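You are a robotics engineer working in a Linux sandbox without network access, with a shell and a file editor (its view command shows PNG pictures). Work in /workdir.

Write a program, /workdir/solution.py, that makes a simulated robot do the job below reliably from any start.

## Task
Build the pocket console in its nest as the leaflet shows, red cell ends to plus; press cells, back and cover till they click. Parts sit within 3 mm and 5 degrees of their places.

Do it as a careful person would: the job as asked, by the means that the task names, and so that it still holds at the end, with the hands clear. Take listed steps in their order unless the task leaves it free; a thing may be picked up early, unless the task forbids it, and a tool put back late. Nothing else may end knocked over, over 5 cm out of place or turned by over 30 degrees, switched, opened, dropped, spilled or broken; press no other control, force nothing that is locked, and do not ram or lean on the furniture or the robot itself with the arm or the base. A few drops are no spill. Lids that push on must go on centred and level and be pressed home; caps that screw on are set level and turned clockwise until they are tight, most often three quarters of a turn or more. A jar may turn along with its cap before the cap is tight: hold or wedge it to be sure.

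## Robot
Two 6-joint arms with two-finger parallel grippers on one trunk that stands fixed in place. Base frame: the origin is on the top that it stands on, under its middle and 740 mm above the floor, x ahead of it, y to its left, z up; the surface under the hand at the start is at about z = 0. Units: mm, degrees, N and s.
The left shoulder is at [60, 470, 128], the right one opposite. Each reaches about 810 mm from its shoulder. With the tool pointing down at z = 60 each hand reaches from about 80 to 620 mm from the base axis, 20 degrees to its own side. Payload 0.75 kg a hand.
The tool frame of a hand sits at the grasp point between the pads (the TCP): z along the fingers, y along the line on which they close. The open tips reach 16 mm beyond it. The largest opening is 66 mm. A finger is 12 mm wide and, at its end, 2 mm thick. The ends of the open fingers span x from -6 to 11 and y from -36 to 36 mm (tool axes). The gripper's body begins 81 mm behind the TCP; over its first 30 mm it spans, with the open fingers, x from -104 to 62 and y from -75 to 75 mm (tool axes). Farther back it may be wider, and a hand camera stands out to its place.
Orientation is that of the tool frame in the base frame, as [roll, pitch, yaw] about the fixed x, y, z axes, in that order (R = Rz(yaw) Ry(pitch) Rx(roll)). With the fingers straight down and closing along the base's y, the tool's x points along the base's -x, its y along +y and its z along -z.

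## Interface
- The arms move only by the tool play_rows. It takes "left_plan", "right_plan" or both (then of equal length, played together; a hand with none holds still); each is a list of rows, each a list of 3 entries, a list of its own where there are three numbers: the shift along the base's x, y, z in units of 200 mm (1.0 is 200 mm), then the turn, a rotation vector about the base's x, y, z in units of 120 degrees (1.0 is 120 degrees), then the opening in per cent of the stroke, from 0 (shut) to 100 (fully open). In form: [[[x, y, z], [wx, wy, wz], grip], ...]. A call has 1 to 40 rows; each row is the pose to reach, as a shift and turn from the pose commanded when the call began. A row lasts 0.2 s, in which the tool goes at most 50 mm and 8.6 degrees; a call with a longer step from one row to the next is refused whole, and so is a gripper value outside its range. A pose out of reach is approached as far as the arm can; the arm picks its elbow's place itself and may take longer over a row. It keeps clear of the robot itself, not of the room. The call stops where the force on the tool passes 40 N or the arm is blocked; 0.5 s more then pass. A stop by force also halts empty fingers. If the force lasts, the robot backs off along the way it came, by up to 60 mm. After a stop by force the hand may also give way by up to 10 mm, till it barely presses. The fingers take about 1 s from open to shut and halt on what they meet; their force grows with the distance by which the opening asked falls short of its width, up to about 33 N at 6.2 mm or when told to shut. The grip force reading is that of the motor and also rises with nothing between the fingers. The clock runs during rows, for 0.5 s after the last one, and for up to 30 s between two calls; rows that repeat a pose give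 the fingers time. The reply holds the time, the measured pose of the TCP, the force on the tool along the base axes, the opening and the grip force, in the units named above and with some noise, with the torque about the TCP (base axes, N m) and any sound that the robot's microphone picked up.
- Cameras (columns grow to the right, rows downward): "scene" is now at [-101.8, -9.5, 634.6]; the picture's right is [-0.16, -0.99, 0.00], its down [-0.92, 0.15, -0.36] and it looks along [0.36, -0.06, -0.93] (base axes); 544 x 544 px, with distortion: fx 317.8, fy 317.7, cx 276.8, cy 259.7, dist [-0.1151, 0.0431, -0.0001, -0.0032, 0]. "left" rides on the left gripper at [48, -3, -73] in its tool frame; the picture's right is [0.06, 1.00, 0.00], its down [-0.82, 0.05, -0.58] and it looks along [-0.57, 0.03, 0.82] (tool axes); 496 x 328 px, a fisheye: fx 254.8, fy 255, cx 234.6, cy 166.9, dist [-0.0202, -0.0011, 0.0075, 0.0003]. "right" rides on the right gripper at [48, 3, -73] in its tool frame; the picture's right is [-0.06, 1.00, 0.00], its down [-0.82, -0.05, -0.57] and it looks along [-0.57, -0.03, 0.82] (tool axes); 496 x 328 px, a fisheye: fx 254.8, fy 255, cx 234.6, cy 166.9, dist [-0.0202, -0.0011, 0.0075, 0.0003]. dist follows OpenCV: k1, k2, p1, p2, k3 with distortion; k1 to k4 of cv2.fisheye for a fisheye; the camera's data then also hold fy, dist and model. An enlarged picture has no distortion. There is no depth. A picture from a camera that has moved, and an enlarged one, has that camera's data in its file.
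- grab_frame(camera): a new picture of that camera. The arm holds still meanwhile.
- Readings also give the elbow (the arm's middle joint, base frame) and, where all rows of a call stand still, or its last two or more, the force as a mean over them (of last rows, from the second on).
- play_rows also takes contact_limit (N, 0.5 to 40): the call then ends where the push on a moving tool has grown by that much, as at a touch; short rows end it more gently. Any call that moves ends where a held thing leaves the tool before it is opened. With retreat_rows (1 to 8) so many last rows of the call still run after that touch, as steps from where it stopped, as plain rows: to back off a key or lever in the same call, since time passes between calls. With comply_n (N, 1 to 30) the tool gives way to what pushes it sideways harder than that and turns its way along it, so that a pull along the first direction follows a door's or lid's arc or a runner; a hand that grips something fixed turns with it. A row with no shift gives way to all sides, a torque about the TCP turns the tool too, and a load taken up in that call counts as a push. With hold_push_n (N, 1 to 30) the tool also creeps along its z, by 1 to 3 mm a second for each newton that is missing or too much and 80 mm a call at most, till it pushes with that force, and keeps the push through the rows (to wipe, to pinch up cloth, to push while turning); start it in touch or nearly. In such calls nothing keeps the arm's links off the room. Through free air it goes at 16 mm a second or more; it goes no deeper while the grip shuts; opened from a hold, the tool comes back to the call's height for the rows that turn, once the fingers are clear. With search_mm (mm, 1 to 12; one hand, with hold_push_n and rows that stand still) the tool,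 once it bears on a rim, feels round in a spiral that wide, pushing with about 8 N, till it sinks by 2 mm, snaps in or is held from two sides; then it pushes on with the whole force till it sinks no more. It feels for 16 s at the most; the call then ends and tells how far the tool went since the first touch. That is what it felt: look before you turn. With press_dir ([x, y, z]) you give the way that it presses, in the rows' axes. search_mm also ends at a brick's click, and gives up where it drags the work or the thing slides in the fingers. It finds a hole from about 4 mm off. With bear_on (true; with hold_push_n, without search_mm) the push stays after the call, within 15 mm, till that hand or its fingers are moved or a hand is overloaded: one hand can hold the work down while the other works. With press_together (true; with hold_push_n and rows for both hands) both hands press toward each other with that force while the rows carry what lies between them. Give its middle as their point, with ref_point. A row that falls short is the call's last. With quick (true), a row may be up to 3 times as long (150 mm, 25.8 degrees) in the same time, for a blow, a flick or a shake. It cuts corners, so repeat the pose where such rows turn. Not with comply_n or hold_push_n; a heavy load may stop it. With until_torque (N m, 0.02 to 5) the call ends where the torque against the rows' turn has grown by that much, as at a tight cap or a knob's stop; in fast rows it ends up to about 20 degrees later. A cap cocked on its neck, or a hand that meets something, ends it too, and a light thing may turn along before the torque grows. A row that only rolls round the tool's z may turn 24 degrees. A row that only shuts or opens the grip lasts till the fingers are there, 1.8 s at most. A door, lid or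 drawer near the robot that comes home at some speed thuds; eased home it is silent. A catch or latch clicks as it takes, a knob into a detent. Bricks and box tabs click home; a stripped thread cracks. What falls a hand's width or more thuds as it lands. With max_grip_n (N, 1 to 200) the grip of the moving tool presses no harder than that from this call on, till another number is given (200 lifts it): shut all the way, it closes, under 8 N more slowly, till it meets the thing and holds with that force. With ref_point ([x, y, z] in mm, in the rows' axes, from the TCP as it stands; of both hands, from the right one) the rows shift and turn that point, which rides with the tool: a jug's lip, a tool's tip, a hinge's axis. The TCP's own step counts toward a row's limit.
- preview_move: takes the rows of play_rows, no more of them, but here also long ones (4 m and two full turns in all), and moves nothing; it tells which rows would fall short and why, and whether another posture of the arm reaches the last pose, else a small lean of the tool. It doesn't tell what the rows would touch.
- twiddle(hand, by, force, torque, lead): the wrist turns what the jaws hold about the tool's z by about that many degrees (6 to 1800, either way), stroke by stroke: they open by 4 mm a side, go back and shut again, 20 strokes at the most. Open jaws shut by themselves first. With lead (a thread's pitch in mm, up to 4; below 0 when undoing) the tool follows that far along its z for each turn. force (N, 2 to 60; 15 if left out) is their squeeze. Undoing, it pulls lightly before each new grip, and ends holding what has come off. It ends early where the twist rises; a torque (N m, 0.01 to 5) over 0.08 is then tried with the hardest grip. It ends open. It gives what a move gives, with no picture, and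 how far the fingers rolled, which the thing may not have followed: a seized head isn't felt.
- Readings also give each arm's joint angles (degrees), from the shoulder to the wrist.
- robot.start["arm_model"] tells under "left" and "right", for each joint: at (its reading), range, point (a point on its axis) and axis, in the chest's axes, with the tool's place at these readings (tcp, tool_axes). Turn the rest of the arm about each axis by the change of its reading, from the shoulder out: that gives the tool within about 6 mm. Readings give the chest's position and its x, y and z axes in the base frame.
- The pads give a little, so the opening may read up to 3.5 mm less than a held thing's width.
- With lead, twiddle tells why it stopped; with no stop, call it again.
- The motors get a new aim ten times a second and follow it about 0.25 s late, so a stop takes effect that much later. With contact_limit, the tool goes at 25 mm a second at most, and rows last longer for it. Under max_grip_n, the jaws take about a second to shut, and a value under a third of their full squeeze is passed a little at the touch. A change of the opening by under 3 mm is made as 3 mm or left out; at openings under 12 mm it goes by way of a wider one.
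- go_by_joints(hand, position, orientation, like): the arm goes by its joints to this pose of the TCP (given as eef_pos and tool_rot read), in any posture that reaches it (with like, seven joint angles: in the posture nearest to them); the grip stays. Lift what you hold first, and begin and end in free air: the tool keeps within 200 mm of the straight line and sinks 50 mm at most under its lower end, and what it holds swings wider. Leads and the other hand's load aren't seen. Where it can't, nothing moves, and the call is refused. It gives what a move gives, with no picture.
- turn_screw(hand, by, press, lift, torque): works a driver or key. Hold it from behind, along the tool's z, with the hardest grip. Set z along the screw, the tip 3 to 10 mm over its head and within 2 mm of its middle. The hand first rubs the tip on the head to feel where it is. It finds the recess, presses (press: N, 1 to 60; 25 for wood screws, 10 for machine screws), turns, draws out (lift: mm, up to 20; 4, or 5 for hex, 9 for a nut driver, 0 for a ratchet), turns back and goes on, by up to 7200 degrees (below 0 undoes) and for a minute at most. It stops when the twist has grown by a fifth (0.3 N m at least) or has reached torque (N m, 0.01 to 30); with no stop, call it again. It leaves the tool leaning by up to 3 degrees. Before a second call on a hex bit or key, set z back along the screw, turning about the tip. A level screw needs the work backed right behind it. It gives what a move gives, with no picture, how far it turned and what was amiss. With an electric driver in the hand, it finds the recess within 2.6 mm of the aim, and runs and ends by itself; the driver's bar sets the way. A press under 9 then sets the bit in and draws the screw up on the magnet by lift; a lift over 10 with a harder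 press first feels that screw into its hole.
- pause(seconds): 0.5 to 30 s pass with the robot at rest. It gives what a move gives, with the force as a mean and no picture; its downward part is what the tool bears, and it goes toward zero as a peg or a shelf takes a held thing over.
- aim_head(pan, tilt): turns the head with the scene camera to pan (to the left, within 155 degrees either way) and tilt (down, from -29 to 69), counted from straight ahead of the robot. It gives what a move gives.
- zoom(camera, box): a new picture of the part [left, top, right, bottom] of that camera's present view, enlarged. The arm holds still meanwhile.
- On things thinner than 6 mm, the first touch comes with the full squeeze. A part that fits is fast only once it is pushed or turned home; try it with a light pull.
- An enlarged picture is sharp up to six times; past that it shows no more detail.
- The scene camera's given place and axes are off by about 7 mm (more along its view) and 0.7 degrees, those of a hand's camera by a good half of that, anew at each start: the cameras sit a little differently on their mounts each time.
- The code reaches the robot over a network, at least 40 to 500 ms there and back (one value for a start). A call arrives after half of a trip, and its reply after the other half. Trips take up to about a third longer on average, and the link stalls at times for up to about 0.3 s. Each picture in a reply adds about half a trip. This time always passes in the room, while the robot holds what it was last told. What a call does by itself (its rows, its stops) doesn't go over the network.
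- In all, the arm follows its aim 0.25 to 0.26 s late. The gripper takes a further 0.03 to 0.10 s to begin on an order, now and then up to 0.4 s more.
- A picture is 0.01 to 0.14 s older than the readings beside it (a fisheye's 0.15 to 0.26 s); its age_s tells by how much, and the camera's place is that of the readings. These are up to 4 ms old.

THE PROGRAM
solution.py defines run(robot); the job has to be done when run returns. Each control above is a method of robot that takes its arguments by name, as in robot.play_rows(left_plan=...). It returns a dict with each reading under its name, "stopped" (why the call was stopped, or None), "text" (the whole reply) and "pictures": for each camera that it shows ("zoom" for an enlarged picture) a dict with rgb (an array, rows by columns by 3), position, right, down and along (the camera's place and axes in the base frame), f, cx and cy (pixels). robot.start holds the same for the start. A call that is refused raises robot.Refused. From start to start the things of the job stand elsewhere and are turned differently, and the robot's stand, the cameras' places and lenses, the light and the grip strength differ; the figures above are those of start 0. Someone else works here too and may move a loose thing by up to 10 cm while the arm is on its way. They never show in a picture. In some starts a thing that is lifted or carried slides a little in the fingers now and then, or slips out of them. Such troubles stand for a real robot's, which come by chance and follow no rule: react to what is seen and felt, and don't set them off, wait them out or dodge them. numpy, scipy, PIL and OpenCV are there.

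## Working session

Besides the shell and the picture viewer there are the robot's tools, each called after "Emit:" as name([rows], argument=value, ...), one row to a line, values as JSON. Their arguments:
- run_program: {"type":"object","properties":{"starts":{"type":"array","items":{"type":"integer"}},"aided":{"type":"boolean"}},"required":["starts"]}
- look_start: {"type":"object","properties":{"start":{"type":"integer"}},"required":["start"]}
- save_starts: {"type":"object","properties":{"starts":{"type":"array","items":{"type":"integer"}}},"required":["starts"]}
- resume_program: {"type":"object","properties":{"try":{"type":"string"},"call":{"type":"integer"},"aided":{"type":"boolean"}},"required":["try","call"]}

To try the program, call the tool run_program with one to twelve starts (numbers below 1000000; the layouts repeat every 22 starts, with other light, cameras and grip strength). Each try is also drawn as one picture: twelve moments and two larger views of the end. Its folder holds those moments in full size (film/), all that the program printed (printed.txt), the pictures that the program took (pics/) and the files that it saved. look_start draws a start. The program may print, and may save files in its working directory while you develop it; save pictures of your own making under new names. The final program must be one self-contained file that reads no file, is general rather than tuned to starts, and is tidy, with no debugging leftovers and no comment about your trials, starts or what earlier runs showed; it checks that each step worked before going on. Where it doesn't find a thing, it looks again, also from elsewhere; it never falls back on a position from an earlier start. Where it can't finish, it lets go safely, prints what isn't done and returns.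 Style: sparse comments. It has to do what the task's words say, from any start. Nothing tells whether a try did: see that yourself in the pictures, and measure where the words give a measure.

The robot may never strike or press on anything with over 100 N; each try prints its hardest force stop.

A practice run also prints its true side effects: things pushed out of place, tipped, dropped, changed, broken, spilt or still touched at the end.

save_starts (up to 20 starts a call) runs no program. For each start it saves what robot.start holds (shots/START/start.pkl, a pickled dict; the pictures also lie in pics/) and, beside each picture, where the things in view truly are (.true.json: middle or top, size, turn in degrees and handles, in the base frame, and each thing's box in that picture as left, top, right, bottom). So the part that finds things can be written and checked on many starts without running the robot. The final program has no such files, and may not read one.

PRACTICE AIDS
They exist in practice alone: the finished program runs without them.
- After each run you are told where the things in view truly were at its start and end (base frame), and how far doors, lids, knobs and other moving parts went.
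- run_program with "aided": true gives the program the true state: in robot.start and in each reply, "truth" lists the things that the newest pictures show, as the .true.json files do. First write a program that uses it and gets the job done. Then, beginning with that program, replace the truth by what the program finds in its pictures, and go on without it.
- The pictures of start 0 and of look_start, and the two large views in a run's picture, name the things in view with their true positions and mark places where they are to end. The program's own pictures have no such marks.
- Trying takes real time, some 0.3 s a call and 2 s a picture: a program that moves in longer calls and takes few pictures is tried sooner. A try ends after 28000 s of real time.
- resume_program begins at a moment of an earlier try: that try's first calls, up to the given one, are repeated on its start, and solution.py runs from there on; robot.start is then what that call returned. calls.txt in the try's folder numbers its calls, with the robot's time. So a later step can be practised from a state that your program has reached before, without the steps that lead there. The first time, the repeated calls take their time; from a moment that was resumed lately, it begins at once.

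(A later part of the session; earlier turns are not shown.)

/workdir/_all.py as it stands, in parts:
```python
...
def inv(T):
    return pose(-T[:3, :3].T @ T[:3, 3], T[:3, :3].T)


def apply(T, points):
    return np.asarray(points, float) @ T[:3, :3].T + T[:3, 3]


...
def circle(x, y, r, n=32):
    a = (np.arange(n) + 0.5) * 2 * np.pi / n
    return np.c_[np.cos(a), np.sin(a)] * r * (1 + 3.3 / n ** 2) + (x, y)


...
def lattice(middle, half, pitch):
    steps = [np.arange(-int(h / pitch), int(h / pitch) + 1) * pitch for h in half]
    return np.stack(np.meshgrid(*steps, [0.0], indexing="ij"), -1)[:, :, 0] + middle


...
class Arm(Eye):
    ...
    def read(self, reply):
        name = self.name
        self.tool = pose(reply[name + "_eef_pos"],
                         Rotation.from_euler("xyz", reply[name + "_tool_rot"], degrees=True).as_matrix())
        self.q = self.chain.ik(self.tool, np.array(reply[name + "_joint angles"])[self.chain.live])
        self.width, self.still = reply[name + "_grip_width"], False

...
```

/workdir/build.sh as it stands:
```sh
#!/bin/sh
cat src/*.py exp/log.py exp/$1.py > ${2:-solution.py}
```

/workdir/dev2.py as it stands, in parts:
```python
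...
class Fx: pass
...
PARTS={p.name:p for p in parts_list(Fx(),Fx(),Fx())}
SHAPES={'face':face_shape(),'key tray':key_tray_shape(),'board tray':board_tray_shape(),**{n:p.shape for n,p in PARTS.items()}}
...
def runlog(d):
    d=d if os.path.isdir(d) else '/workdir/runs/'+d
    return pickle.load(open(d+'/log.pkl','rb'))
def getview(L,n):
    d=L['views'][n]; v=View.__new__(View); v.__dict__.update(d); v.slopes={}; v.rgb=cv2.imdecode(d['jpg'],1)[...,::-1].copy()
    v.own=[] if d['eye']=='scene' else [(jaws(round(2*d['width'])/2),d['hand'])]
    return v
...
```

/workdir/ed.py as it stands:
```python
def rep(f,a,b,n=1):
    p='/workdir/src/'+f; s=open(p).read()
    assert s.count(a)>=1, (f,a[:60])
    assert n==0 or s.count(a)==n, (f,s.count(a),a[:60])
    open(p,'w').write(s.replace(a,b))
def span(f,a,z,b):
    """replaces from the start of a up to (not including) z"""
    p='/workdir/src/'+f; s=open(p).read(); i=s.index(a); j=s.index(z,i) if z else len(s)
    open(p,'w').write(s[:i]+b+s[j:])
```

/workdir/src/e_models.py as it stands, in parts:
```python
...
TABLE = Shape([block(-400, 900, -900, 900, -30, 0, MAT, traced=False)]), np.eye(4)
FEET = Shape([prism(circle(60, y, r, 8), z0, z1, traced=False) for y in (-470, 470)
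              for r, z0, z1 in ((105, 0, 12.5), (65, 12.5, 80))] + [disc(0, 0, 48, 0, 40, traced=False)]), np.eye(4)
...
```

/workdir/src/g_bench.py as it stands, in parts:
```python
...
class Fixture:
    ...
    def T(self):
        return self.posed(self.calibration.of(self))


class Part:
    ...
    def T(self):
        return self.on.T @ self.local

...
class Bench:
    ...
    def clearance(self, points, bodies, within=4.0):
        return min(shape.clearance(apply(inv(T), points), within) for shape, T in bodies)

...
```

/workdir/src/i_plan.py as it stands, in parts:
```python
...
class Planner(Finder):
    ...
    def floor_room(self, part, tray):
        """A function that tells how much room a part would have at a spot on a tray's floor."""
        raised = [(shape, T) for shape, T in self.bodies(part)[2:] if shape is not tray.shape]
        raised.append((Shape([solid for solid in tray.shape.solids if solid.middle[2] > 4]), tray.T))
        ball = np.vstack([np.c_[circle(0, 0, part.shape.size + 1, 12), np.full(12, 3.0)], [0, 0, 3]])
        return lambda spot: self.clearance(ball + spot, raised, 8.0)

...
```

Emit:
resume_program(try="033_start184", call=1304)

```text
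start 184: the program ran to its end; ended at 2313 s after 294 calls; force stops 0; side effects: none; picture: runs/042_start184/film.png
truly, at the start (base frame, mm): screen module middle [190.0, -220.0, 14.0], turned -91.0 degrees; small speaker middle [125.0, -177.0, 12.0], turned -76.0 degrees; cross keycap middle [121.0, -273.0, 10.0], turned -162.0 degrees; round orange keycap middle [87.0, -180.0, 10.0], turned 112.0 degrees; round teal keycap middle [61.0, -305.0, 10.0], turned -154.0 degrees; shoulder keycap middle [88.0, -230.0, 15.0], turned -91.0 degrees; shoulder keycap middle [87.0, -294.0, 15.0], turned -91.0 degrees; round contact pad middle [191.0, -326.0, 13.0], turned -91.0 degrees; oval contact pad middle [135.0, -323.0, 13.0], turned -91.0 degrees; console main board middle [137.0, 198.0, 20.0], turned -85.0 degrees; small cell middle [83.0, 147.0, 14.0], turned -85.0 degrees; small cell middle [51.0, 143.0, 14.0], turned -85.0 degrees; console back middle [210.0, 205.0, 12.0], turned -85.0 degrees; battery cover middle [59.0, 237.0, 15.0], turned -85.0 degrees; pocket console leaflet middle [417.0, -77.0, 133.0], turned -81.0 degrees; console face middle [170.0, -30.0, 29.0], turned -90.0 degrees
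truly, at the end (base frame, mm): console back middle [170.0, -29.0, 40.0], turned -90.0 degrees; battery cover middle [170.0, -29.0, 50.0], turned 90.0 degrees; key tray middle [138.0, -265.0, 15.0], turned -91.0 degrees; board tray middle [134.0, 197.0, 15.0], turned -85.0 degrees; yellow cloth middle [289.0, 487.0, 16.0], its own corners [[265.0, 555.0, 1.0], [214.0, 472.0, 1.0], [344.0, 367.0, 1.0], [384.0, 545.0, 1.0]], 34% lying open; orange t-shirt middle [299.0, -530.0, 30.0], its own corners (two of the hem, then the upper outer ends) [[221.0, -509.0, 2.0], [288.0, -559.0, 5.0], [286.0, -615.0, 1.0], [243.0, -441.0, 1.0]], the middle of its top edge [396.0, -555.0, 9.0], 18% lying open; pocket console leaflet middle [417.0, -77.0, 133.0], turned -81.0 degrees; console face middle [170.0, -29.0, 29.0], turned -90.0 degrees; assembly nest middle [170.0, -30.0, 13.0], turned -90.0 degrees; teal handheld middle [220.0, 660.0, 9.0], turned 0.0 degrees
truly, parts that move: brown mailer right inner wall turns from 90 (shut) to 0 (open) degrees: 0 at the start, 0 to 0 on the way, 0 at the end
```

```bash
cd /workdir && grep -v "push\|creep\|align\|obs \|DRIFT\|resting" runs/042_start184/say.txt | cut -c1-150 | head -70
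```

```text
face True
found key tray True
found board tray True
1820+44 #12     calibrate left [13] -> None
1820+64 #18    study cover [148.84  89.52  14.7 ] [19] -> False
1884+24 #21    look_round [1] -> None
1927+32 #32    study cover [145.68  61.61  10.03] [7] -> True
1820+139#32   locate cover [32] -> None
1959+0  #32    choose_grasp left cover [0] -> (grip46.4/5.7 <-0.0 0.9 6.6 l45> 54)
2009+6  #34    guide <163.0 72.8 15.4 l162> [5] -> -0.14 [-0.18 -0.1   0.14] [-0.  -0.2 -0.1]
     in hand #35 True [0.7, 0.7, 0.77] [-0.75 -0.06  0.03 -0.29  1.52 -0.57] at [-1.98 -0.06 -2.23] hold z -2.26 w 46.1
2018+9  #35    guide <163.5 72.4 20.2 l162> [6] -> -1.06 [-0.19  0.92 -1.06] [-0.6 -0.1 -0.2]
1959+70 #35   pick left cover [20] -> None
     in hand #36 True [0.69, 0.7, 0.72, 0.72] [ 0.49  0.07  0.1   0.28 -0.89  0.  ] at [-1.49  0.01 -2.13] hold z -2.26 w 46.1
2044+9  #37    guide <133.9 229.1 31.9 l130> [7] -> 6.22 [  0.58   1.44 -10.38] [ 0.2 -0.2 -0.8]
2053+6  #37    let_go left board tray [4] -> None
2030+29 #37   set_down left [14] -> None
1820+239#37  attempt cover [67] -> False
2059+23 #43    study cover [135.96 227.58  42.53] [7] -> True
2059+23 #43   locate cover [7] -> None
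2082+0  #43    choose_grasp left cover [0] -> (grip46.4/5.7 <0.0 0.0 4.4 l180> 54)
2109+7  #45    guide <147.7 228.7 15.5 l166> [5] -> -0.45 [0.64 0.32 0.45] [ 0.1 -0.2  0.1]
     in hand #46 True [0.94, 0.9] [-0.03  0.03 -0.07  0.03 -0.34 -0.09] at [-0.31  0.03 -0.05] hold z 0.03 w 46.1
2118+4  #46    guide <147.2 227.9 20.5 l166> [3] -> -0.49 [-0.84  1.4  -0.49] [-0.6 -0.1  0. ]
2082+43 #46   pick left cover [15] -> None
     in hand #47 True [0.79, 0.79] [ 0.15  0.02 -0.05 -0.04 -0.25 -0.07] at [-0.16  0.04 -0.1 ] hold z 0.03 w 46.1
     EXTRA {} stopped in row 21 (left hand): the held thing left the tool; the commanded pose is now the measured one
2126+7  #47   seat left <0.0 0.0 45.5 l0> [1] -> !! the left arm was stopped: stopped in row 21 (left hand): the held thing left the tool; the command
2059+74 #47  attempt cover [24] -> !! the left arm was stopped: stopped in row 21 (left hand): the held thing left the tool; the commanded pose is now
2133+4  #47  recover [3] -> None
2137+4  #50  look_round [1] -> None
2141+28 #56    study cover [166.94  -4.59  39.57] [7] -> True
2141+28 #56   locate cover [7] -> None
2169+0  #56    choose_grasp left cover [0] -> (grip46.4/5.7 <0.0 0.0 4.4 l180> 54)
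2205+6  #58    guide <165.8 22.5 53.3 l180> [5] -> -0.43 [ 0.25 -0.28  0.43] [ 0.1 -0.   0.2]
     in hand #59 True [0.72, 0.72, 0.72, 0.72] [-0.27 -0.03 -0.02 -0.04  0.13 -0.04] at [-0.35 -0.03 -0.6 ] hold z -0.59 w 46.1
2214+6  #59    guide <165.4 22.5 57.7 l180> [4] -> -0.06 [-0.65 -0.09 -0.06] [-0.6  0.   0.1]
2169+53 #59   pick left cover [17] -> None
     in hand #60 True [0.72, 0.72, 0.72, 0.72] [-0.01  0.02  0.02  0.1  -0.05  0.  ] at [-0.35 -0.01 -0.59] hold z -0.59 w 46.1
     in hand #62 True [0.75, 0.76] [-0.    0.02  0.06 -0.   -0.06  0.13] at [-0.35  0.02 -0.52] hold z -0.59 w 46.1
     in hand #64 True [0.8, 0.83] [-0.05  0.02  0.01 -0.02  0.08 -0.01] at [-0.4   0.04 -0.52] hold z -0.59 w 46.1
2242+12 #64    guide <169.5 -27.6 49.7 l180> [9] -> 1.57 [-0.4   0.64 -1.57] [0.4 0.1 0.1]
2254+7  #64    let_go left face [5] -> None
2223+38 #64   seat left <0.0 0.0 45.5 l0> [25] -> None
2272    #68    SITS cover [0.6 2. ] [ 0.6 -0.1  2.   0.   0.2 -0.1] 0.97 
2282+9  #68    guide <170.1 -28.3 51.7 l180> [7] -> 3.01 [-0.34  0.95 -3.01] [ 0.1 -0.   0.3]
     HEARD play_rows snap 1
     EXTRA {'heard': 'snap'} None
     TEXT heard: snap
2272+25 #68   press left cover [16] -> None
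2307    #72    SITS cover [0.4 0.5] [ 0.4 -0.1  0.5  0.   0.3  0.2] 0.91 C
2141+165#72  attempt cover [75] -> True
     WALL 634 cpu 115
1820+487#72 fit_in cover [170] -> None
```

```bash
cd /workdir && python - <<'E'
from ed import *
rep('i_plan.py','''        ball = np.vstack([np.c_[circle(0, 0, part.shape.size + 1, 12), np.full(12, 3.0)], [0, 0, 3]])
        return lambda spot: self.clearance(ball + spot, raised, 8.0)''','''        rings = np.vstack([circle(0, 0, r, 4 + int(r)) for r in np.arange(part.shape.size + 1, 0, -4)])
        patch = np.c_[rings, np.full(len(rings), 3.0)]
        return lambda spot: self.clearance(patch + spot, raised, 8.0)''')
E
cat > t36.py <<'E'
exec(open('dev2.py').read())
L=runlog('042_start184'); v=getview(L,37); W=v.world
print(apply(inv(W['board tray']),[133.9,229.1,4]))
class B(Planner):
    def __init__(s): pass
    def bodies(s,*w): return [TABLE,FEET,(tray.shape,tray.T)]
tray=Fx(); tray.shape=SHAPES['board tray']; tray.T=W['board tray']
b=B(); room=b.floor_room(PARTS['cover'],tray); t0=time.time()
spots = sorted(apply(tray.T, lattice([0, 0, 4.0], (72, 72), 6.0).reshape(-1, 3)),key=lambda spot: 0.02 * np.linalg.norm(spot - tray.T[:3, 3] - [20, 40, 0]) - room(spot))[:3]
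print([(apply(inv(tray.T),s),room(s)) for s in spots],time.time()-t0)
E
python t36.py
```

```text
[ 3.38 30.28  3.99]
[(array([66., 30.,  4.]), 8.0), (array([54.,  6.,  4.]), 8.0), (array([66., 24.,  4.]), 8.0)] 0.06966733932495117
```

```bash
cd /workdir && mkdir -p snap/f5 && cp src/*.py snap/f5/ && ./build.sh e0 && python -c "import ast;ast.parse(open('solution.py').read())" && cat exp/e0.py
```

```text
(no output)
```

Emit:
run_program(starts=[198,199,200,201,202,203,204,205,206,207,208,209])

```text
start 198: the program ran to its end; ended at 1646 s after 1823 calls; force stops 0; side effects: none; picture: runs/043_start198/film.png
truly, at the start (base frame, mm): screen module middle [192.0, -219.0, 14.0], turned -90.0 degrees; small speaker middle [95.0, -337.0, 8.0], turned 138.0 degrees; cross keycap middle [139.0, -371.0, 8.0], turned -45.0 degrees; shoulder keycap middle [90.0, -231.0, 15.0], turned -90.0 degrees; shoulder keycap middle [90.0, -295.0, 15.0], turned -90.0 degrees; round contact pad middle [194.0, -325.0, 13.0], turned -90.0 degrees; oval contact pad middle [138.0, -323.0, 13.0], turned -90.0 degrees; console main board middle [145.0, 195.0, 20.0], turned -94.0 degrees; small cell middle [84.0, 153.0, 14.0], turned -94.0 degrees; small cell middle [52.0, 155.0, 14.0], turned -94.0 degrees; console back middle [219.0, 190.0, 12.0], turned -94.0 degrees; battery cover middle [75.0, 246.0, 15.0], turned -94.0 degrees; yellow cloth middle [290.0, 486.0, 16.0], its own corners [[265.0, 555.0, 1.0], [214.0, 472.0, 1.0], [344.0, 367.0, 1.0], [384.0, 545.0, 1.0]], 34% lying open; orange t-shirt middle [298.0, -530.0, 30.0], its own corners (two of the hem, then the upper outer ends) [[221.0, -510.0, 2.0], [288.0, -559.0, 5.0], [286.0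, -616.0, 1.0], [243.0, -441.0, 1.0]], the middle of its top edge [396.0, -555.0, 9.0], 18% lying open; red scrap tray middle [580.0, 440.0, 565.0], turned -90.0 degrees; key tray middle [140.0, -265.0, 15.0], turned -90.0 degrees
truly, at the end (base frame, mm): console back middle [170.0, -30.0, 40.0], turned -90.0 degrees; battery cover middle [170.0, -30.0, 50.0], turned -90.0 degrees; key tray middle [140.0, -264.0, 15.0], turned -90.0 degrees; board tray middle [143.0, 195.0, 15.0], turned -94.0 degrees; yellow cloth middle [290.0, 486.0, 16.0], its own corners [[265.0, 555.0, 1.0], [214.0, 472.0, 1.0], [344.0, 367.0, 1.0], [384.0, 545.0, 1.0]], 34% lying open; orange t-shirt middle [298.0, -530.0, 30.0], its own corners (two of the hem, then the upper outer ends) [[221.0, -510.0, 2.0], [288.0, -559.0, 5.0], [286.0, -616.0, 1.0], [243.0, -441.0, 1.0]], the middle of its top edge [396.0, -555.0, 9.0], 18% lying open; console face middle [170.0, -30.0, 29.0], turned -91.0 degrees; assembly nest middle [170.0, -30.0, 13.0], turned -90.0 degrees; pocket console leaflet middle [428.0, 59.0, 133.0], turned -94.0 degrees; teal handheld middle [220.0, 660.0, 9.0], turned 0.0 degrees

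start 199: the program ran to its end; ended at 1515 s after 1248 calls; force stops 0; side effects: none; picture: runs/043_start199/film.png
truly, at the start (base frame, mm): screen module middle [192.0, -219.0, 14.0], turned -90.0 degrees; small speaker middle [62.0, -183.0, 11.0], turned 61.0 degrees; cross keycap middle [91.0, -335.0, 10.0], turned 82.0 degrees; round orange keycap middle [136.0, -161.0, 6.0], turned -33.0 degrees; round teal keycap middle [43.0, -210.0, 6.0], turned 55.0 degrees; shoulder keycap middle [90.0, -231.0, 15.0], turned -90.0 degrees; shoulder keycap middle [90.0, -295.0, 15.0], turned -90.0 degrees; round contact pad middle [194.0, -325.0, 13.0], turned -90.0 degrees; oval contact pad middle [138.0, -323.0, 13.0], turned -90.0 degrees; console main board middle [136.0, 226.0, 20.0], turned -93.0 degrees; small cell middle [76.0, 183.0, 14.0], turned -93.0 degrees; small cell middle [44.0, 185.0, 14.0], turned -93.0 degrees; console back middle [210.0, 222.0, 12.0], turned -93.0 degrees; battery cover middle [65.0, 276.0, 15.0], turned -93.0 degrees; pocket console leaflet middle [419.0, 84.0, 133.0], turned -91.0 degrees; console face middle [170.0, -30.0, 29.0], turned -90.0 degrees
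truly, at the end (base frame, mm): console back middle [170.0, -29.0, 40.0], turned -90.0 degrees; battery cover middle [170.0, -29.0, 50.0], turned -90.0 degrees; key tray middle [140.0, -265.0, 15.0], turned -90.0 degrees; board tray middle [134.0, 226.0, 15.0], turned -93.0 degrees; yellow cloth middle [290.0, 486.0, 16.0], its own corners [[265.0, 555.0, 1.0], [214.0, 472.0, 1.0], [344.0, 367.0, 1.0], [384.0, 545.0, 1.0]], 34% lying open; orange t-shirt middle [298.0, -530.0, 30.0], its own corners (two of the hem, then the upper outer ends) [[221.0, -510.0, 2.0], [288.0, -559.0, 5.0], [286.0, -616.0, 1.0], [243.0, -441.0, 1.0]], the middle of its top edge [396.0, -555.0, 9.0], 18% lying open; pocket console leaflet middle [419.0, 84.0, 133.0], turned -91.0 degrees; console face middle [170.0, -29.0, 29.0], turned -90.0 degrees; assembly nest middle [170.0, -30.0, 13.0], turned -90.0 degrees; teal handheld middle [220.0, 660.0, 9.0], turned 0.0 degrees

start 200: the program ran to its end; ended at 1756 s after 1357 calls; force stops 0; side effects: none; picture: runs/043_start200/film.png
truly, at the start (base frame, mm): screen module middle [192.0, -219.0, 14.0], turned -90.0 degrees; small speaker middle [44.0, -255.0, 9.0], turned -2.0 degrees; cross keycap middle [139.0, -193.0, 13.0], turned -163.0 degrees; round teal keycap middle [103.0, -349.0, 10.0], turned 98.0 degrees; shoulder keycap middle [90.0, -231.0, 15.0], turned -90.0 degrees; shoulder keycap middle [90.0, -295.0, 15.0], turned -90.0 degrees; round contact pad middle [194.0, -325.0, 13.0], turned -90.0 degrees; oval contact pad middle [138.0, -323.0, 13.0], turned -90.0 degrees; console main board middle [160.0, 186.0, 20.0], turned -92.0 degrees; small cell middle [100.0, 142.0, 14.0],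 turned -92.0 degrees; small cell middle [68.0, 143.0, 14.0], turned -92.0 degrees; console back middle [234.0, 183.0, 12.0], turned -92.0 degrees; battery cover middle [88.0, 234.0, 15.0], turned -92.0 degrees; pocket console leaflet middle [430.0, -2.0, 133.0], turned -82.0 degrees; console face middle [170.0, -30.0, 29.0], turned -90.0 degrees; assembly nest middle [170.0, -30.0, 13.0], turned -90.0 degrees
truly, at the end (base frame, mm): console back middle [170.0, -30.0, 40.0], turned -90.0 degrees; battery cover middle [170.0, -30.0, 50.0], turned -90.0 degrees; key tray middle [140.0, -265.0, 15.0], turned -90.0 degrees; board tray middle [158.0, 186.0, 15.0], turned -92.0 degrees; yellow cloth middle [290.0, 486.0, 16.0], its own corners [[265.0, 555.0, 1.0], [214.0, 472.0, 1.0], [344.0, 367.0, 1.0], [384.0, 545.0, 1.0]], 34% lying open; orange t-shirt middle [298.0, -530.0, 30.0], its own corners (two of the hem, then the upper outer ends) [[221.0, -510.0, 2.0], [288.0, -559.0, 5.0], [286.0, -616.0, 1.0], [243.0, -441.0, 1.0]], the middle of its top edge [396.0, -555.0, 9.0], 18% lying open; console face middle [170.0, -30.0, 29.0], turned -90.0 degrees; assembly nest middle [170.0, -30.0, 13.0], turned -90.0 degrees; teal handheld middle [220.0, 660.0, 9.0], turned 0.0 degrees; pocket console leaflet middle [430.0, -2.0, 133.0], turned -82.0 degrees

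start 201: the program ran to its end; ended at 1601 s after 1356 calls; force stops 0; side effects: none; picture: runs/043_start201/film.png
truly, at the start (base frame, mm): screen module middle [195.0, -216.0, 14.0], turned -89.0 degrees; small speaker middle [110.0, -347.0, 8.0], turned 47.0 degrees; cross keycap middle [199.0, -276.0, 16.0], turned -89.0 degrees; round orange keycap middle [84.0, -186.0, 10.0], turned 4.0 degrees; round teal keycap middle [190.0, -160.0, 6.0], turned -10.0 degrees; shoulder keycap middle [93.0, -231.0, 15.0], turned -89.0 degrees; shoulder keycap middle [95.0, -295.0, 15.0], turned -89.0 degrees; round contact pad middle [200.0, -322.0, 13.0], turned -89.0 degrees; oval contact pad middle [144.0, -322.0, 13.0], turned -89.0 degrees; console main board middle [158.0, 196.0, 20.0], turned -83.0 degrees; small cell middle [107.0, 143.0, 14.0], turned -83.0 degrees; small cell middle [75.0, 139.0, 14.0], turned -83.0 degrees; console back middle [232.0, 206.0, 12.0], turned -83.0 degrees; battery cover middle [79.0, 232.0, 15.0], turned -83.0 degrees; pocket console leaflet middle [430.0, 23.0, 133.0], turned -85.0 degrees; console face middle [170.0, -30.0, 29.0], turned -90.0 degrees
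truly, at the end (base frame, mm): console back middle [170.0, -29.0, 40.0], turned -90.0 degrees; battery cover middle [170.0, -29.0, 50.0], turned -90.0 degrees; key tray middle [145.0, -264.0, 15.0], turned -89.0 degrees; board tray middle [157.0, 196.0, 15.0], turned -83.0 degrees; yellow cloth middle [290.0, 486.0, 16.0], its own corners [[265.0, 555.0, 1.0], [214.0, 472.0, 1.0], [344.0, 367.0, 1.0], [384.0, 545.0, 1.0]], 34% lying open; orange t-shirt middle [298.0, -530.0, 30.0], its own corners (two of the hem, then the upper outer ends) [[221.0, -510.0, 2.0], [288.0, -559.0, 5.0], [286.0, -616.0, 1.0], [243.0, -441.0, 1.0]], the middle of its top edge [396.0, -555.0, 9.0], 18% lying open; console face middle [170.0, -29.0, 29.0], turned -90.0 degrees; assembly nest middle [170.0, -30.0, 13.0], turned -90.0 degrees; teal handheld middle [220.0, 660.0, 9.0], turned 0.0 degrees; pocket console leaflet middle [430.0, 23.0, 133.0], turned -85.0 degrees; brown mailer right inner wall middle [76.0, 719.0, 2.0], turned to 0.0 degrees (shut 90.0, open 0.0)
truly, parts that move: brown mailer right inner wall turns from 90 (shut) to 0 (open) degrees: 0 at the start, 0 to 0 on the way, 0 at the end

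start 202: the program ran to its end; ended at 1491 s after 1940 calls; force stops 0; side effects: none; picture: runs/043_start202/film.png
truly, at the start (base frame, mm): screen module middle [192.0, -219.0, 14.0], turned -90.0 degrees; small speaker middle [58.0, -172.0, 14.0], turned 23.0 degrees; cross keycap middle [98.0, -162.0, 10.0], turned -178.0 degrees; round orange keycap middle [239.0, -180.0, 6.0], turned 92.0 degrees; round teal keycap middle [195.0, -297.0, 10.0], turned 91.0 degrees; shoulder keycap middle [90.0, -231.0, 15.0], turned -90.0 degrees; shoulder keycap middle [90.0, -295.0, 15.0], turned -90.0 degrees; round contact pad middle [194.0, -325.0, 13.0], turned -90.0 degrees; oval contact pad middle [138.0, -323.0, 13.0], turned -90.0 degrees; console main board middle [140.0, 185.0, 20.0], turned -93.0 degrees; small cell middle [80.0, 143.0, 14.0], turned -93.0 degrees; small cell middle [48.0, 145.0, 14.0], turned -93.0 degrees; console back middle [214.0, 181.0, 12.0], turned -93.0 degrees; battery cover middle [69.0, 236.0, 15.0], turned -93.0 degrees; pocket console leaflet middle [430.0, 20.0, 133.0], turned -87.0 degrees; console face middle [170.0, -30.0, 29.0], turned -90.0 degrees
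truly, at the end (base frame, mm): console back middle [170.0, -30.0, 40.0], turned -90.0 degrees; battery cover middle [170.0, -30.0, 50.0], turned -90.0 degrees; key tray middle [140.0, -265.0, 15.0], turned -90.0 degrees; board tray middle [138.0, 186.0, 15.0], turned -93.0 degrees; yellow cloth middle [290.0, 486.0, 16.0], its own corners [[265.0, 555.0, 1.0], [214.0, 472.0, 1.0], [344.0, 367.0, 1.0], [384.0, 545.0, 1.0]], 34% lying open; orange t-shirt middle [298.0, -530.0, 30.0], its own corners (two of the hem, then the upper outer ends) [[221.0, -510.0, 2.0], [288.0, -559.0, 5.0], [286.0, -616.0, 1.0], [243.0, -441.0, 1.0]], the middle of its top edge [396.0, -555.0, 9.0], 18% lying open; console face middle [170.0, -30.0, 29.0], turned -90.0 degrees; assembly nest middle [170.0, -30.0, 13.0], turned -90.0 degrees; teal handheld middle [220.0, 660.0, 9.0], turned 0.0 degrees; pocket console leaflet middle [430.0, 20.0, 133.0], turned -87.0 degrees

start 203: the program ran to its end; ended at 1403 s after 1302 calls; force stops 0; side effects: none; picture: runs/043_start203/film.png
truly, at the start (base frame, mm): screen module middle [188.0, -221.0, 14.0], turned -90.0 degrees; small speaker middle [170.0, -167.0, 9.0], turned -175.0 degrees; cross keycap middle [191.0, -281.0, 16.0], turned -90.0 degrees; round orange keycap middle [223.0, -163.0, 6.0], turned 91.0 degrees; round teal keycap middle [70.0, -345.0, 10.0], turned -14.0 degrees; shoulder keycap middle [86.0, -233.0, 15.0], turned -90.0 degrees; shoulder keycap middle [86.0, -297.0, 15.0], turned -90.0 degrees; round contact pad middle [191.0, -327.0, 13.0], turned -90.0 degrees; oval contact pad middle [135.0, -325.0, 13.0], turned -90.0 degrees; console main board middle [157.0, 199.0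, 20.0], turned -90.0 degrees; small cell middle [99.0, 152.0, 14.0], turned -90.0 degrees; small cell middle [67.0, 152.0, 14.0], turned -90.0 degrees; console back middle [231.0, 199.0, 12.0], turned -90.0 degrees; battery cover middle [83.0, 244.0, 15.0], turned -90.0 degrees; pocket console leaflet middle [430.0, -27.0, 133.0], turned -87.0 degrees; console face middle [170.0, -30.0, 29.0], turned -90.0 degrees
truly, at the end (base frame, mm): console back middle [170.0, -30.0, 40.0], turned -90.0 degrees; battery cover middle [170.0, -30.0, 50.0], turned -90.0 degrees; key tray middle [137.0, -268.0, 15.0], turned -90.0 degrees; board tray middle [155.0, 199.0, 15.0], turned -90.0 degrees; yellow cloth middle [290.0, 486.0, 16.0], its own corners [[265.0, 555.0, 1.0], [214.0, 472.0, 1.0], [344.0, 367.0, 1.0], [384.0, 545.0, 1.0]], 34% lying open; orange t-shirt middle [298.0, -530.0, 30.0], its own corners (two of the hem, then the upper outer ends) [[221.0, -510.0, 2.0], [288.0, -559.0, 5.0], [286.0, -616.0, 1.0], [243.0, -441.0, 1.0]], the middle of its top edge [396.0, -555.0, 9.0], 18% lying open; console face middle [170.0, -30.0, 29.0], turned -90.0 degrees; assembly nest middle [170.0, -30.0, 13.0], turned -90.0 degrees; teal handheld middle [220.0, 660.0, 9.0], turned 0.0 degrees; pocket console leaflet middle [430.0, -27.0, 133.0], turned -87.0 degrees

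start 204: the program ran to its end; ended at 1783 s after 1364 calls; force stops 0; side effects: none; picture: runs/043_start204/film.png
truly, at the start (base frame, mm): screen module middle [192.0, -219.0, 14.0], turned -90.0 degrees; small speaker middle [61.0, -190.0, 11.0], turned -177.0 degrees; cross keycap middle [194.0, -279.0, 16.0], turned -90.0 degrees; round orange keycap middle [121.0, -217.0, 10.0], turned 68.0 degrees; shoulder keycap middle [90.0, -231.0, 15.0], turned -90.0 degrees; shoulder keycap middle [90.0, -295.0, 15.0], turned -90.0 degrees; round contact pad middle [194.0, -325.0, 13.0], turned -90.0 degrees; oval contact pad middle [138.0, -323.0, 13.0], turned -90.0 degrees; console main board middle [147.0, 196.0, 20.0], turned -81.0 degrees; small cell middle [97.0, 142.0, 14.0], turned -81.0 degrees; small cell middle [66.0, 137.0, 14.0], turned -81.0 degrees; console back middle [220.0, 208.0, 12.0], turned -81.0 degrees; battery cover middle [67.0, 230.0, 15.0], turned -81.0 degrees; pocket console leaflet middle [433.0, -83.0, 133.0], turned -81.0 degrees; console face middle [170.0, -30.0, 29.0], turned -90.0 degrees; assembly nest middle [170.0, -30.0, 13.0], turned -90.0 degrees
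truly, at the end (base frame, mm): console back middle [170.0, -29.0, 40.0], turned -90.0 degrees; battery cover middle [170.0, -29.0, 50.0], turned -90.0 degrees; key tray middle [140.0, -265.0, 15.0], turned -90.0 degrees; board tray middle [145.0, 196.0, 15.0], turned -81.0 degrees; yellow cloth middle [289.0, 487.0, 16.0], its own corners [[265.0, 555.0, 1.0], [214.0, 472.0, 1.0], [344.0, 367.0, 1.0], [384.0, 545.0, 1.0]], 34% lying open; orange t-shirt middle [299.0, -530.0, 30.0], its own corners (two of the hem, then the upper outer ends) [[221.0, -509.0, 2.0], [288.0, -559.0, 5.0], [286.0, -615.0, 1.0], [243.0, -441.0, 1.0]], the middle of its top edge [396.0, -555.0, 9.0], 18% lying open; console face middle [170.0, -29.0, 29.0], turned -90.0 degrees; pocket console leaflet middle [433.0, -83.0, 133.0], turned -81.0 degrees; assembly nest middle [170.0, -30.0, 13.0], turned -90.0 degrees; teal handheld middle [220.0, 660.0, 9.0], turned 0.0 degrees

start 205: the program ran to its end; ended at 1301 s after 1269 calls; force stops 0; side effects: none; picture: runs/043_start205/film.png
truly, at the start (base frame, mm): screen module middle [192.0, -219.0, 14.0], turned -90.0 degrees; small speaker middle [111.0, -178.0, 12.0], turned 36.0 degrees; cross keycap middle [57.0, -213.0, 14.0], turned 53.0 degrees; round orange keycap middle [239.0, -187.0, 6.0], turned -69.0 degrees; round teal keycap middle [65.0, -290.0, 10.0], turned -79.0 degrees; shoulder keycap middle [90.0, -231.0, 15.0], turned -90.0 degrees; shoulder keycap middle [90.0, -295.0, 15.0], turned -90.0 degrees; round contact pad middle [194.0, -325.0, 13.0], turned -90.0 degrees; oval contact pad middle [138.0, -323.0, 13.0], turned -90.0 degrees; console main board middle [151.0, 212.0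, 20.0], turned -107.0 degrees; small cell middle [82.0, 185.0, 14.0], turned -107.0 degrees; small cell middle [52.0, 195.0, 14.0], turned -107.0 degrees; console back middle [227.0, 172.0, 12.0], turned 78.0 degrees; battery cover middle [94.0, 278.0, 15.0], turned -107.0 degrees; pocket console leaflet middle [426.0, -77.0, 133.0], turned -92.0 degrees; console face middle [170.0, -30.0, 29.0], turned -90.0 degrees
truly, at the end (base frame, mm): console back middle [170.0, -29.0, 40.0], turned -90.0 degrees; battery cover middle [170.0, -29.0, 50.0], turned -90.0 degrees; key tray middle [140.0, -265.0, 15.0], turned -90.0 degrees; board tray middle [149.0, 213.0, 15.0], turned -107.0 degrees; yellow cloth middle [290.0, 486.0, 16.0], its own corners [[265.0, 555.0, 1.0], [214.0, 472.0, 1.0], [344.0, 367.0, 1.0], [384.0, 545.0, 1.0]], 34% lying open; orange t-shirt middle [298.0, -530.0, 30.0], its own corners (two of the hem, then the upper outer ends) [[221.0, -510.0, 2.0], [288.0, -559.0, 5.0], [286.0, -616.0, 1.0], [243.0, -441.0, 1.0]], the middle of its top edge [396.0, -555.0, 9.0], 18% lying open; console face middle [170.0, -29.0, 29.0], turned -90.0 degrees; pocket console leaflet middle [426.0, -77.0, 133.0], turned -92.0 degrees; assembly nest middle [170.0, -30.0, 13.0], turned -90.0 degrees; teal handheld middle [220.0, 660.0, 9.0], turned 0.0 degrees

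start 206: the program ran to its end; ended at 1647 s after 1266 calls; force stops 0; side effects: none; picture: runs/043_start206/film.png
truly, at the start (base frame, mm): screen module middle [190.0, -220.0, 14.0], turned -91.0 degrees; small speaker middle [125.0, -177.0, 12.0], turned -76.0 degrees; cross keycap middle [121.0, -273.0, 10.0], turned -162.0 degrees; round orange keycap middle [87.0, -180.0, 10.0], turned 112.0 degrees; round teal keycap middle [61.0, -305.0, 10.0], turned -154.0 degrees; shoulder keycap middle [88.0, -230.0, 15.0], turned -91.0 degrees; shoulder keycap middle [87.0, -294.0, 15.0], turned -91.0 degrees; round contact pad middle [191.0, -326.0, 13.0], turned -91.0 degrees; oval contact pad middle [135.0, -323.0, 13.0], turned -91.0 degrees; console main board middle [137.0, 198.0, 20.0], turned -85.0 degrees; small cell middle [83.0, 147.0, 14.0], turned -85.0 degrees; small cell middle [51.0, 143.0, 14.0], turned -85.0 degrees; console back middle [210.0, 205.0, 12.0], turned -85.0 degrees; battery cover middle [59.0, 237.0, 15.0], turned -85.0 degrees; pocket console leaflet middle [417.0, -77.0, 133.0], turned -81.0 degrees; console face middle [170.0, -30.0, 29.0], turned -90.0 degrees
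truly, at the end (base frame, mm): console back middle [170.0, -29.0, 40.0], turned -90.0 degrees; battery cover middle [170.0, -29.0, 50.0], turned -90.0 degrees; key tray middle [138.0, -264.0, 15.0], turned -91.0 degrees; board tray middle [135.0, 198.0, 15.0], turned -85.0 degrees; yellow cloth middle [289.0, 487.0, 16.0], its own corners [[265.0, 555.0, 1.0], [214.0, 472.0, 1.0], [344.0, 367.0, 1.0], [384.0, 545.0, 1.0]], 34% lying open; orange t-shirt middle [299.0, -530.0, 30.0], its own corners (two of the hem, then the upper outer ends) [[221.0, -509.0, 2.0], [288.0, -559.0, 5.0], [286.0, -615.0, 1.0], [243.0, -441.0, 1.0]], the middle of its top edge [396.0, -555.0, 9.0], 18% lying open; pocket console leaflet middle [417.0, -77.0, 133.0], turned -81.0 degrees; console face middle [170.0, -29.0, 29.0], turned -90.0 degrees; assembly nest middle [170.0, -30.0, 13.0], turned -90.0 degrees; teal handheld middle [220.0, 660.0, 9.0], turned 0.0 degrees

start 207: the program ran to its end; ended at 2787 s after 1886 calls; force stops 0; side effects: none; picture: runs/043_start207/film.png
truly, at the start (base frame, mm): screen module middle [192.0, -219.0, 14.0], turned -90.0 degrees; small speaker middle [132.0, -366.0, 9.0], turned -117.0 degrees; cross keycap middle [194.0, -279.0, 16.0], turned -90.0 degrees; round orange keycap middle [52.0, -204.0, 16.0], turned 30.0 degrees; round teal keycap middle [123.0, -224.0, 10.0], turned 88.0 degrees; shoulder keycap middle [90.0, -231.0, 15.0], turned -90.0 degrees; shoulder keycap middle [90.0, -295.0, 15.0], turned -90.0 degrees; round contact pad middle [194.0, -325.0, 13.0], turned -90.0 degrees; oval contact pad middle [138.0, -323.0, 13.0], turned -90.0 degrees; console main board middle [132.0, 227.0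, 20.0], turned -91.0 degrees; small cell middle [73.0, 182.0, 14.0], turned -91.0 degrees; small cell middle [41.0, 182.0, 14.0], turned -91.0 degrees; console back middle [206.0, 226.0, 12.0], turned -91.0 degrees; battery cover middle [58.0, 274.0, 15.0], turned -91.0 degrees; pocket console leaflet middle [430.0, -29.0, 133.0], turned -97.0 degrees; console face middle [170.0, -30.0, 29.0], turned -90.0 degrees
truly, at the end (base frame, mm): console back middle [170.0, -30.0, 42.0], turned -90.0 degrees; battery cover middle [170.0, -30.0, 51.0], turned -90.0 degrees; key tray middle [140.0, -264.0, 15.0], turned -90.0 degrees; board tray middle [130.0, 227.0, 15.0], turned -91.0 degrees; yellow cloth middle [289.0, 487.0, 16.0], its own corners [[265.0, 555.0, 1.0], [214.0, 472.0, 1.0], [344.0, 367.0, 1.0], [384.0, 545.0, 1.0]], 34% lying open; orange t-shirt middle [299.0, -530.0, 30.0], its own corners (two of the hem, then the upper outer ends) [[221.0, -509.0, 2.0], [288.0, -559.0, 5.0], [286.0, -615.0, 1.0], [243.0, -441.0, 1.0]], the middle of its top edge [396.0, -555.0, 9.0], 18% lying open; console face middle [170.0, -29.0, 29.0], turned -90.0 degrees; assembly nest middle [170.0, -30.0, 13.0], turned -90.0 degrees; teal handheld middle [220.0, 660.0, 9.0], turned 0.0 degrees; pocket console leaflet middle [430.0, -29.0, 133.0], turned -97.0 degrees

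start 208: the program ran to its end; ended at 572 s after 497 calls; force stops 0; side effects: none; picture: runs/043_start208/film.png
truly, at the start (base frame, mm): screen module middle [192.0, -219.0, 14.0], turned -90.0 degrees; small speaker middle [187.0, -275.0, 14.0], turned 29.0 degrees; cross keycap middle [141.0, -163.0, 11.0], turned 146.0 degrees; shoulder keycap middle [90.0, -231.0, 15.0], turned -90.0 degrees; shoulder keycap middle [90.0, -295.0, 15.0], turned -90.0 degrees; round contact pad middle [194.0, -325.0, 13.0], turned -90.0 degrees; oval contact pad middle [138.0, -323.0, 13.0], turned -90.0 degrees; console main board middle [138.0, 216.0, 20.0], turned -68.0 degrees; small cell middle [101.0, 152.0, 14.0], turned -68.0 degrees; small cell middle [72.0, 140.0, 14.0], turned -68.0 degrees; console back middle [207.0, 243.0, 12.0], turned -68.0 degrees; battery cover middle [52.0, 231.0, 15.0], turned -68.0 degrees; yellow cloth middle [289.0, 487.0, 16.0], its own corners [[265.0, 555.0, 1.0], [214.0, 472.0, 1.0], [344.0, 367.0, 1.0], [384.0, 545.0, 1.0]], 34% lying open; teal handheld middle [220.0, 660.0, 9.0], turned 0.0 degrees; orange t-shirt middle [299.0, -530.0, 30.0], its own corners (two of the hem, then the upper outer ends) [[221.0, -509.0, 2.0], [288.0, -559.0, 5.0], [286.0, -615.0, 1.0], [243.0, -441.0, 1.0]], the middle of its top edge [396.0, -555.0, 9.0], 18% lying open; pocket console leaflet middle [430.0, -91.0, 133.0], turned -93.0 degrees
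truly, at the end (base frame, mm): screen module middle [170.0, -29.0, 26.0], turned -90.0 degrees; small speaker middle [153.0, 17.0, 26.0], turned 33.0 degrees; cross keycap middle [111.0, -264.0, 10.0], turned 104.0 degrees; shoulder keycap middle [90.0, -231.0, 15.0], turned -90.0 degrees; shoulder keycap middle [90.0, -295.0, 15.0], turned -90.0 degrees; round contact pad middle [194.0, -325.0, 13.0], turned -90.0 degrees; oval contact pad middle [138.0, -323.0, 13.0], turned -90.0 degrees; console main board middle [138.0, 216.0, 20.0], turned -68.0 degrees; small cell middle [101.0, 152.0, 14.0], turned -68.0 degrees; small cell middle [72.0, 140.0, 14.0], turned -68.0 degrees; console back middle [207.0, 243.0, 12.0], turned -68.0 degrees; battery cover middle [52.0, 231.0, 15.0], turned -68.0 degrees; key tray middle [140.0, -265.0, 15.0], turned -90.0 degrees; board tray middle [136.0, 215.0, 15.0], turned -68.0 degrees; yellow cloth middle [289.0, 487.0, 16.0], its own corners [[265.0, 555.0, 1.0], [214.0, 472.0, 1.0], [344.0, 367.0, 1.0], [384.0, 545.0, 1.0]], 34% lying open; console face middle [170.0, -30.0, 29.0], turned -90.0 degrees
Stopped because the right arm fell short. Not fitted: cross key, left shoulder key, right shoulder key, oval pad, round pad, board, far cell, near cell, back, cover.

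start 209: the program ran to its end; ended at 1950 s after 1702 calls; force stops 3, the hardest at 40 N; side effects: none; picture: runs/043_start209/film.png
truly, at the start (base frame, mm): screen module middle [192.0, -169.0, 14.0], turned -90.0 degrees; small speaker middle [43.0, -121.0, 9.0], turned 129.0 degrees; cross keycap middle [92.0, -317.0, 11.0], turned -175.0 degrees; round orange keycap middle [77.0, -130.0, 10.0], turned -18.0 degrees; round teal keycap middle [58.0, -207.0, 10.0], turned 64.0 degrees; shoulder keycap middle [90.0, -181.0, 15.0], turned -90.0 degrees; shoulder keycap middle [90.0, -245.0, 15.0], turned -90.0 degrees; round contact pad middle [194.0, -275.0, 13.0], turned -90.0 degrees; oval contact pad middle [138.0, -273.0, 13.0], turned -90.0 degrees; console main board middle [145.0, 248.0, 20.0], turned -95.0 degrees; small cell middle [83.0, 207.0, 14.0], turned -95.0 degrees; small cell middle [52.0, 210.0, 14.0], turned -95.0 degrees; console back middle [219.0, 242.0, 12.0], turned -95.0 degrees; battery cover middle [75.0, 300.0, 15.0], turned -95.0 degrees; pocket console leaflet middle [414.0, -60.0, 133.0], turned -92.0 degrees; console face middle [170.0, 20.0, 29.0], turned -90.0 degrees
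truly, at the end (base frame, mm): console back middle [170.0, 20.0, 40.0], turned -90.0 degrees; battery cover middle [170.0, 20.0, 50.0], turned -90.0 degrees; board tray middle [143.0, 248.0, 15.0], turned -95.0 degrees; key tray middle [140.0, -215.0, 15.0], turned -90.0 degrees; orange t-shirt middle [298.0, -480.0, 30.0], its own corners (two of the hem, then the upper outer ends) [[221.0, -460.0, 2.0], [288.0, -509.0, 5.0], [286.0, -566.0, 1.0], [243.0, -391.0, 1.0]], the middle of its top edge [396.0, -505.0, 9.0], 18% lying open; yellow cloth middle [290.0, 536.0, 16.0], its own corners [[265.0, 605.0, 1.0], [214.0, 522.0, 1.0], [344.0, 417.0, 1.0], [384.0, 595.0, 1.0]], 34% lying open; pocket console leaflet middle [414.0, -60.0, 133.0], turned -92.0 degrees; console face middle [170.0, 20.0, 29.0], turned -90.0 degrees; assembly nest middle [170.0, 20.0, 13.0], turned -90.0 degrees; teal handheld middle [220.0, 710.0, 9.0], turned 0.0 degrees
```

```bash
cd /workdir && grep -v "push\|creep\|align\|obs \|DRIFT\|resting\|guide" runs/043_start208/say.txt | cut -c1-170 | tail -52
```

```text
     ORACLE 13 3 [  88. -338.    9.]  row 12, 13 (row 12: the arm would meet the robot's body; short by 5.0 mm and 0.0 degrees; no clear po
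     ORACLE 17 3 [  88. -338.    9.]  row 16, 17 (row 16: the arm would meet the robot's body; short by 5.0 mm and 0.0 degrees; no clear po
     ORACLE 15 3 [  88. -338.    9.]  row 14, 15 (row 14: the arm would meet the robot's body; short by 5.0 mm and 0.0 degrees; no clear po
     ORACLE 25 3 [  88. -338.    9.]  row 24, 25 (row 24: the arm would meet the robot's body; short by 5.0 mm and 0.0 degrees; no clear po
     ORACLE 14 3 [  88. -338.    9.]  row 13, 14 (row 13: the arm would meet the robot's body; short by 5.0 mm and 0.0 degrees; no clear po
     ORACLE 18 3 [  88. -338.    9.]  row 17, 18 (row 17: the arm would meet the robot's body; short by 5.0 mm and 0.0 degrees; no clear po
     ORACLE 16 3 [  88. -338.    9.]  row 15, 16 (row 15: the arm would meet the robot's body; short by 4.0 mm and 0.0 degrees; no clear po
     ORACLE 26 3 [  88. -338.    9.]  row 25, 26 (row 25: the arm would meet the robot's body; short by 4.0 mm and 0.0 degrees; no clear po
     ORACLE 15 3 [  88. -338.    9.]  row 14, 15 (row 14: the arm would meet the robot's body; short by 5.0 mm and 0.0 degrees; no clear po
     ORACLE 19 3 [  88. -338.    9.]  row 18, 19 (row 18: the arm would meet the robot's body; short by 5.0 mm and 0.0 degrees; no clear po
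     ORACLE 17 3 [  88. -338.    9.]  row 16, 17 (row 16: the arm would meet the robot's body; short by 5.0 mm and 0.0 degrees; no clear po
     ORACLE 27 3 [  88. -338.    9.]  row 26, 27 (row 26: the arm would meet the robot's body; short by 5.0 mm and 0.0 degrees; no clear po
     ORACLE 17 3 [  88. -338.    9.]  row 16, 17 (row 16: the arm would meet the robot's body; short by 5.0 mm and 0.0 degrees; no clear po
     ORACLE 21 3 [  88. -338.    9.]  row 20, 21 (row 20: the arm would meet the robot's body; short by 5.0 mm and 0.0 degrees; no clear po
     ORACLE 19 3 [  88. -338.    9.]  row 18, 19 (row 18: the arm would meet the robot's body; short by 5.0 mm and 0.0 degrees; no clear po
     ORACLE 29 3 [  88. -338.    9.]  row 28, 29 (row 28: the arm would meet the robot's body; short by 5.0 mm and 0.0 degrees; no clear po
     ORACLE 17 3 [  88. -338.    9.]  row 16, 17 (row 16: the arm would meet the robot's body; short by 5.0 mm and 0.0 degrees; no clear po
 408+0  #97    choose_grasp right orange key [0] -> (grip12.6/9.6 <-0.1 -0.2 8.2 l170> 21)
     in hand #100 True [0.87, 0.86] [-0.25 -0.02  0.01 -1.16  0.78 -0.19] at [-0.35 -0.02  2.3 ] hold z 2.28 w 11.9
 398+50 #100  pick right orange key [20] -> None
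     in hand #101 True [0.92, 0.9] [ 0.98 -0.06 -1.9   2.83 -0.58  0.46] at [ 0.63 -0.08  0.4 ] hold z 0.41 w 11.9
     in hand #103 True [0.87, 0.86] [ 0.   -0.   -0.   -0.3  -0.25 -0.06] at [ 0.64 -0.09  0.4 ] hold z 0.41 w 11.9
     in hand #105 True [0.75, 0.8] [-0.28  0.01  0.03 -0.09 -2.75 -0.07] at [ 0.35 -0.08  0.43] hold z 0.41 w 11.9
 479+7  #105   let_go right face [6] -> None
 449+38 #105  seat right <1.0 57.0 16.8 l0> [26] -> None
 494    #109   SITS orange key [0.5 0.6] [ 0.1  0.5  0.4  1.7  0.3 -0. ] 0.88 
 398+96 #109 attempt orange key [51] -> True
     WALL 709 cpu 74
 398+96 #109fit_in orange key [51] -> None
 494+0  #109   choose_grasp right cross key [0] -> (grip25/9.4 <0.6 -0.6 8.1 l148> 33)
     in hand #112 True [0.81, 0.77, 0.83, 0.82, 0.83, 0.83, 0.83, 0.84, 0.82, 0.83] [ 0.09 -0.04 -0.07  0.17 -0.08  0.01] at [ 1.91 -0.01  1.74] hold z 1.81 w 24.3
 494+26 #112  pick right cross key [16] -> None
     in hand #113 True [0.88, 0.73, 0.9, 0.88, 0.75, 0.88, 0.89, 0.9, 0.88, 0.88] [ 0.03 -0.01  0.03  0.02  0.16 -0.  ] at [ 1.94 -0.01  1.76] hold z 1.81 w 24.3
 534+10 #114   let_go right key tray [9] -> !! the right arm fell short
 522+22 #114  set_down right [16] -> !! the right arm fell short
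 494+49 #114 attempt cross key [33] -> !! the right arm fell short
 543+2  #114 recover [2] -> !! the right arm fell short
 546+2  #114 recover [2] -> !! the right arm fell short
 548+2  #114 recover [2] -> !! the right arm fell short
 550+2  #114 recover [2] -> !! the right arm fell short
 552+2  #114 recover [2] -> !! the right arm fell short
 554+2  #114 recover [2] -> !! the right arm fell short
 556+2  #114 recover [2] -> !! the right arm fell short
 558+2  #114 recover [2] -> !! the right arm fell short
 560+2  #114 recover [2] -> !! the right arm fell short
 562+2  #114 recover [2] -> !! the right arm fell short
 564+2  #114 recover [2] -> !! the right arm fell short
     WALL 800 cpu 80
 494+72 #114fit_in cross key [55] -> !! the right arm fell short
 566+2  #114recover [2] -> !! the right arm fell short
 568+2  #114recover [2] -> !! the right arm fell short
 570+2  #114recover [2] -> !! the right arm fell short
```

```bash
cd /workdir && grep "SITS\|HEARD\|fit_in\|!!" runs/043_start207/say.txt | cut -c1-150 | grep -v "attempt\|WALL"
```

```text
 216+82 #63   pick right speaker [15] -> !! the fingers did not get round the speaker
 337+82 #74   pick right speaker [15] -> !! the fingers did not get round the speaker
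 461+96 #85   pick right speaker [20] -> !! the fingers did not get round the speaker
 596+90 #96   pick right speaker [16] -> !! the fingers did not get round the speaker
 916+7  #120  seat right <-16.0 47.0 22.0 l0> [1] -> !! the right arm was stopped: stopped in row 21 (right hand): the held thing left the tool; the c
1432    #196   SITS speaker [0.2 0.9] [ 0.1  0.2  0.9 -0.  -0.2 -0. ] 0.99 
 216+1216#196fit_in speaker [321] -> None
1518    #208   SITS screen [0.3 0.5] [-0.3 -0.   0.5 -0.  -0.5  0.1] 0.79 
1432+86 #208fit_in screen [46] -> None
1602    #220   SITS teal key [0.9 1.3] [ 0.2 -0.9  1.1 -3.3 -1.8 -0. ] 0.7 
1518+83 #220fit_in teal key [41] -> None
1703    #232   SITS orange key [0.4 0.5] [ 0.2  0.4 -0.5  1.3 -0.5  0. ] 0.87 
1602+101#232fit_in orange key [42] -> None
1791    #244   SITS cross key [0.4 0.5] [-0.3 -0.3  0.4 -1.4  0.2  0. ] 0.87 
1703+89 #244fit_in cross key [43] -> None
1886    #256   SITS left shoulder key [0.6 0.8] [-0.   0.6 -0.5  1.7 -1.5 -0. ] 0.86 
1791+94 #256fit_in left shoulder key [53] -> None
1977    #268   SITS right shoulder key [0.4 0.4] [-0.3  0.2 -0.1  0.8 -0.4  0.8] 0.84 
1886+91 #268fit_in right shoulder key [50] -> None
2082    #280   SITS oval pad [1.1 0.9] [-0.6  0.9  0.9  0.5 -0.4  0.1] 0.98 
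1977+105#280fit_in oval pad [56] -> None
2190    #292   SITS round pad [0.7 0.6] [ 0.6 -0.2  0.6  0.  -0.2  0.3] 0.9 
2082+108#292fit_in round pad [56] -> None
2203    #296   SITS left shoulder key [0.5 0.9] [-0.   0.5 -0.1  1.5 -2.4 -0.1] 0.85 
2190+13 #296fit_in left shoulder key [4] -> None
2216    #300   SITS right shoulder key [0.4 0.4] [-0.4  0.1  0.1  0.2  0.1  1.2] 0.78 
2203+13 #300fit_in right shoulder key [5] -> None
2317    #312   SITS board [0.7 0.3] [ 0.1  0.7  0.3  0.1 -0.4  0.1] 0.83 
2216+101#312fit_in board [53] -> None
     HEARD play_rows snap 1
2411    #326   SITS far cell [0.4 0.8] [ 0.3 -0.3  0.8 -1.3  0.  -0.1] 0.89 C
2317+94 #326fit_in far cell [51] -> None
     HEARD play_rows snap 1
2525    #340   SITS near cell [0.6 1.4] [ 0.6 -0.3  1.4 -2.5  0.  -0. ] 0.83 C
2411+114#340fit_in near cell [64] -> None
     HEARD play_rows snap 1
2627    #353   SITS back [0.7 1.9] [ 0.4 -0.6  1.9  0.3 -0.3  0.1] 0.94 C
2661    #357   SITS back [0.5 1.2] [ 0.5  0.1  1.2 -0.2 -0.2 -0. ] 0.97 C
2525+136#357fit_in back [72] -> None
2743    #369   SITS cover [0.5 1.9] [ 0.5 -0.   1.9  0.2 -0.2  0.2] 0.97 
     HEARD play_rows snap 1
2781    #373   SITS cover [0.4 0.8] [ 0.3  0.2  0.8  0.2 -0.1  0.1] 0.95 C
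2661+120#373fit_in cover [63] -> None
```

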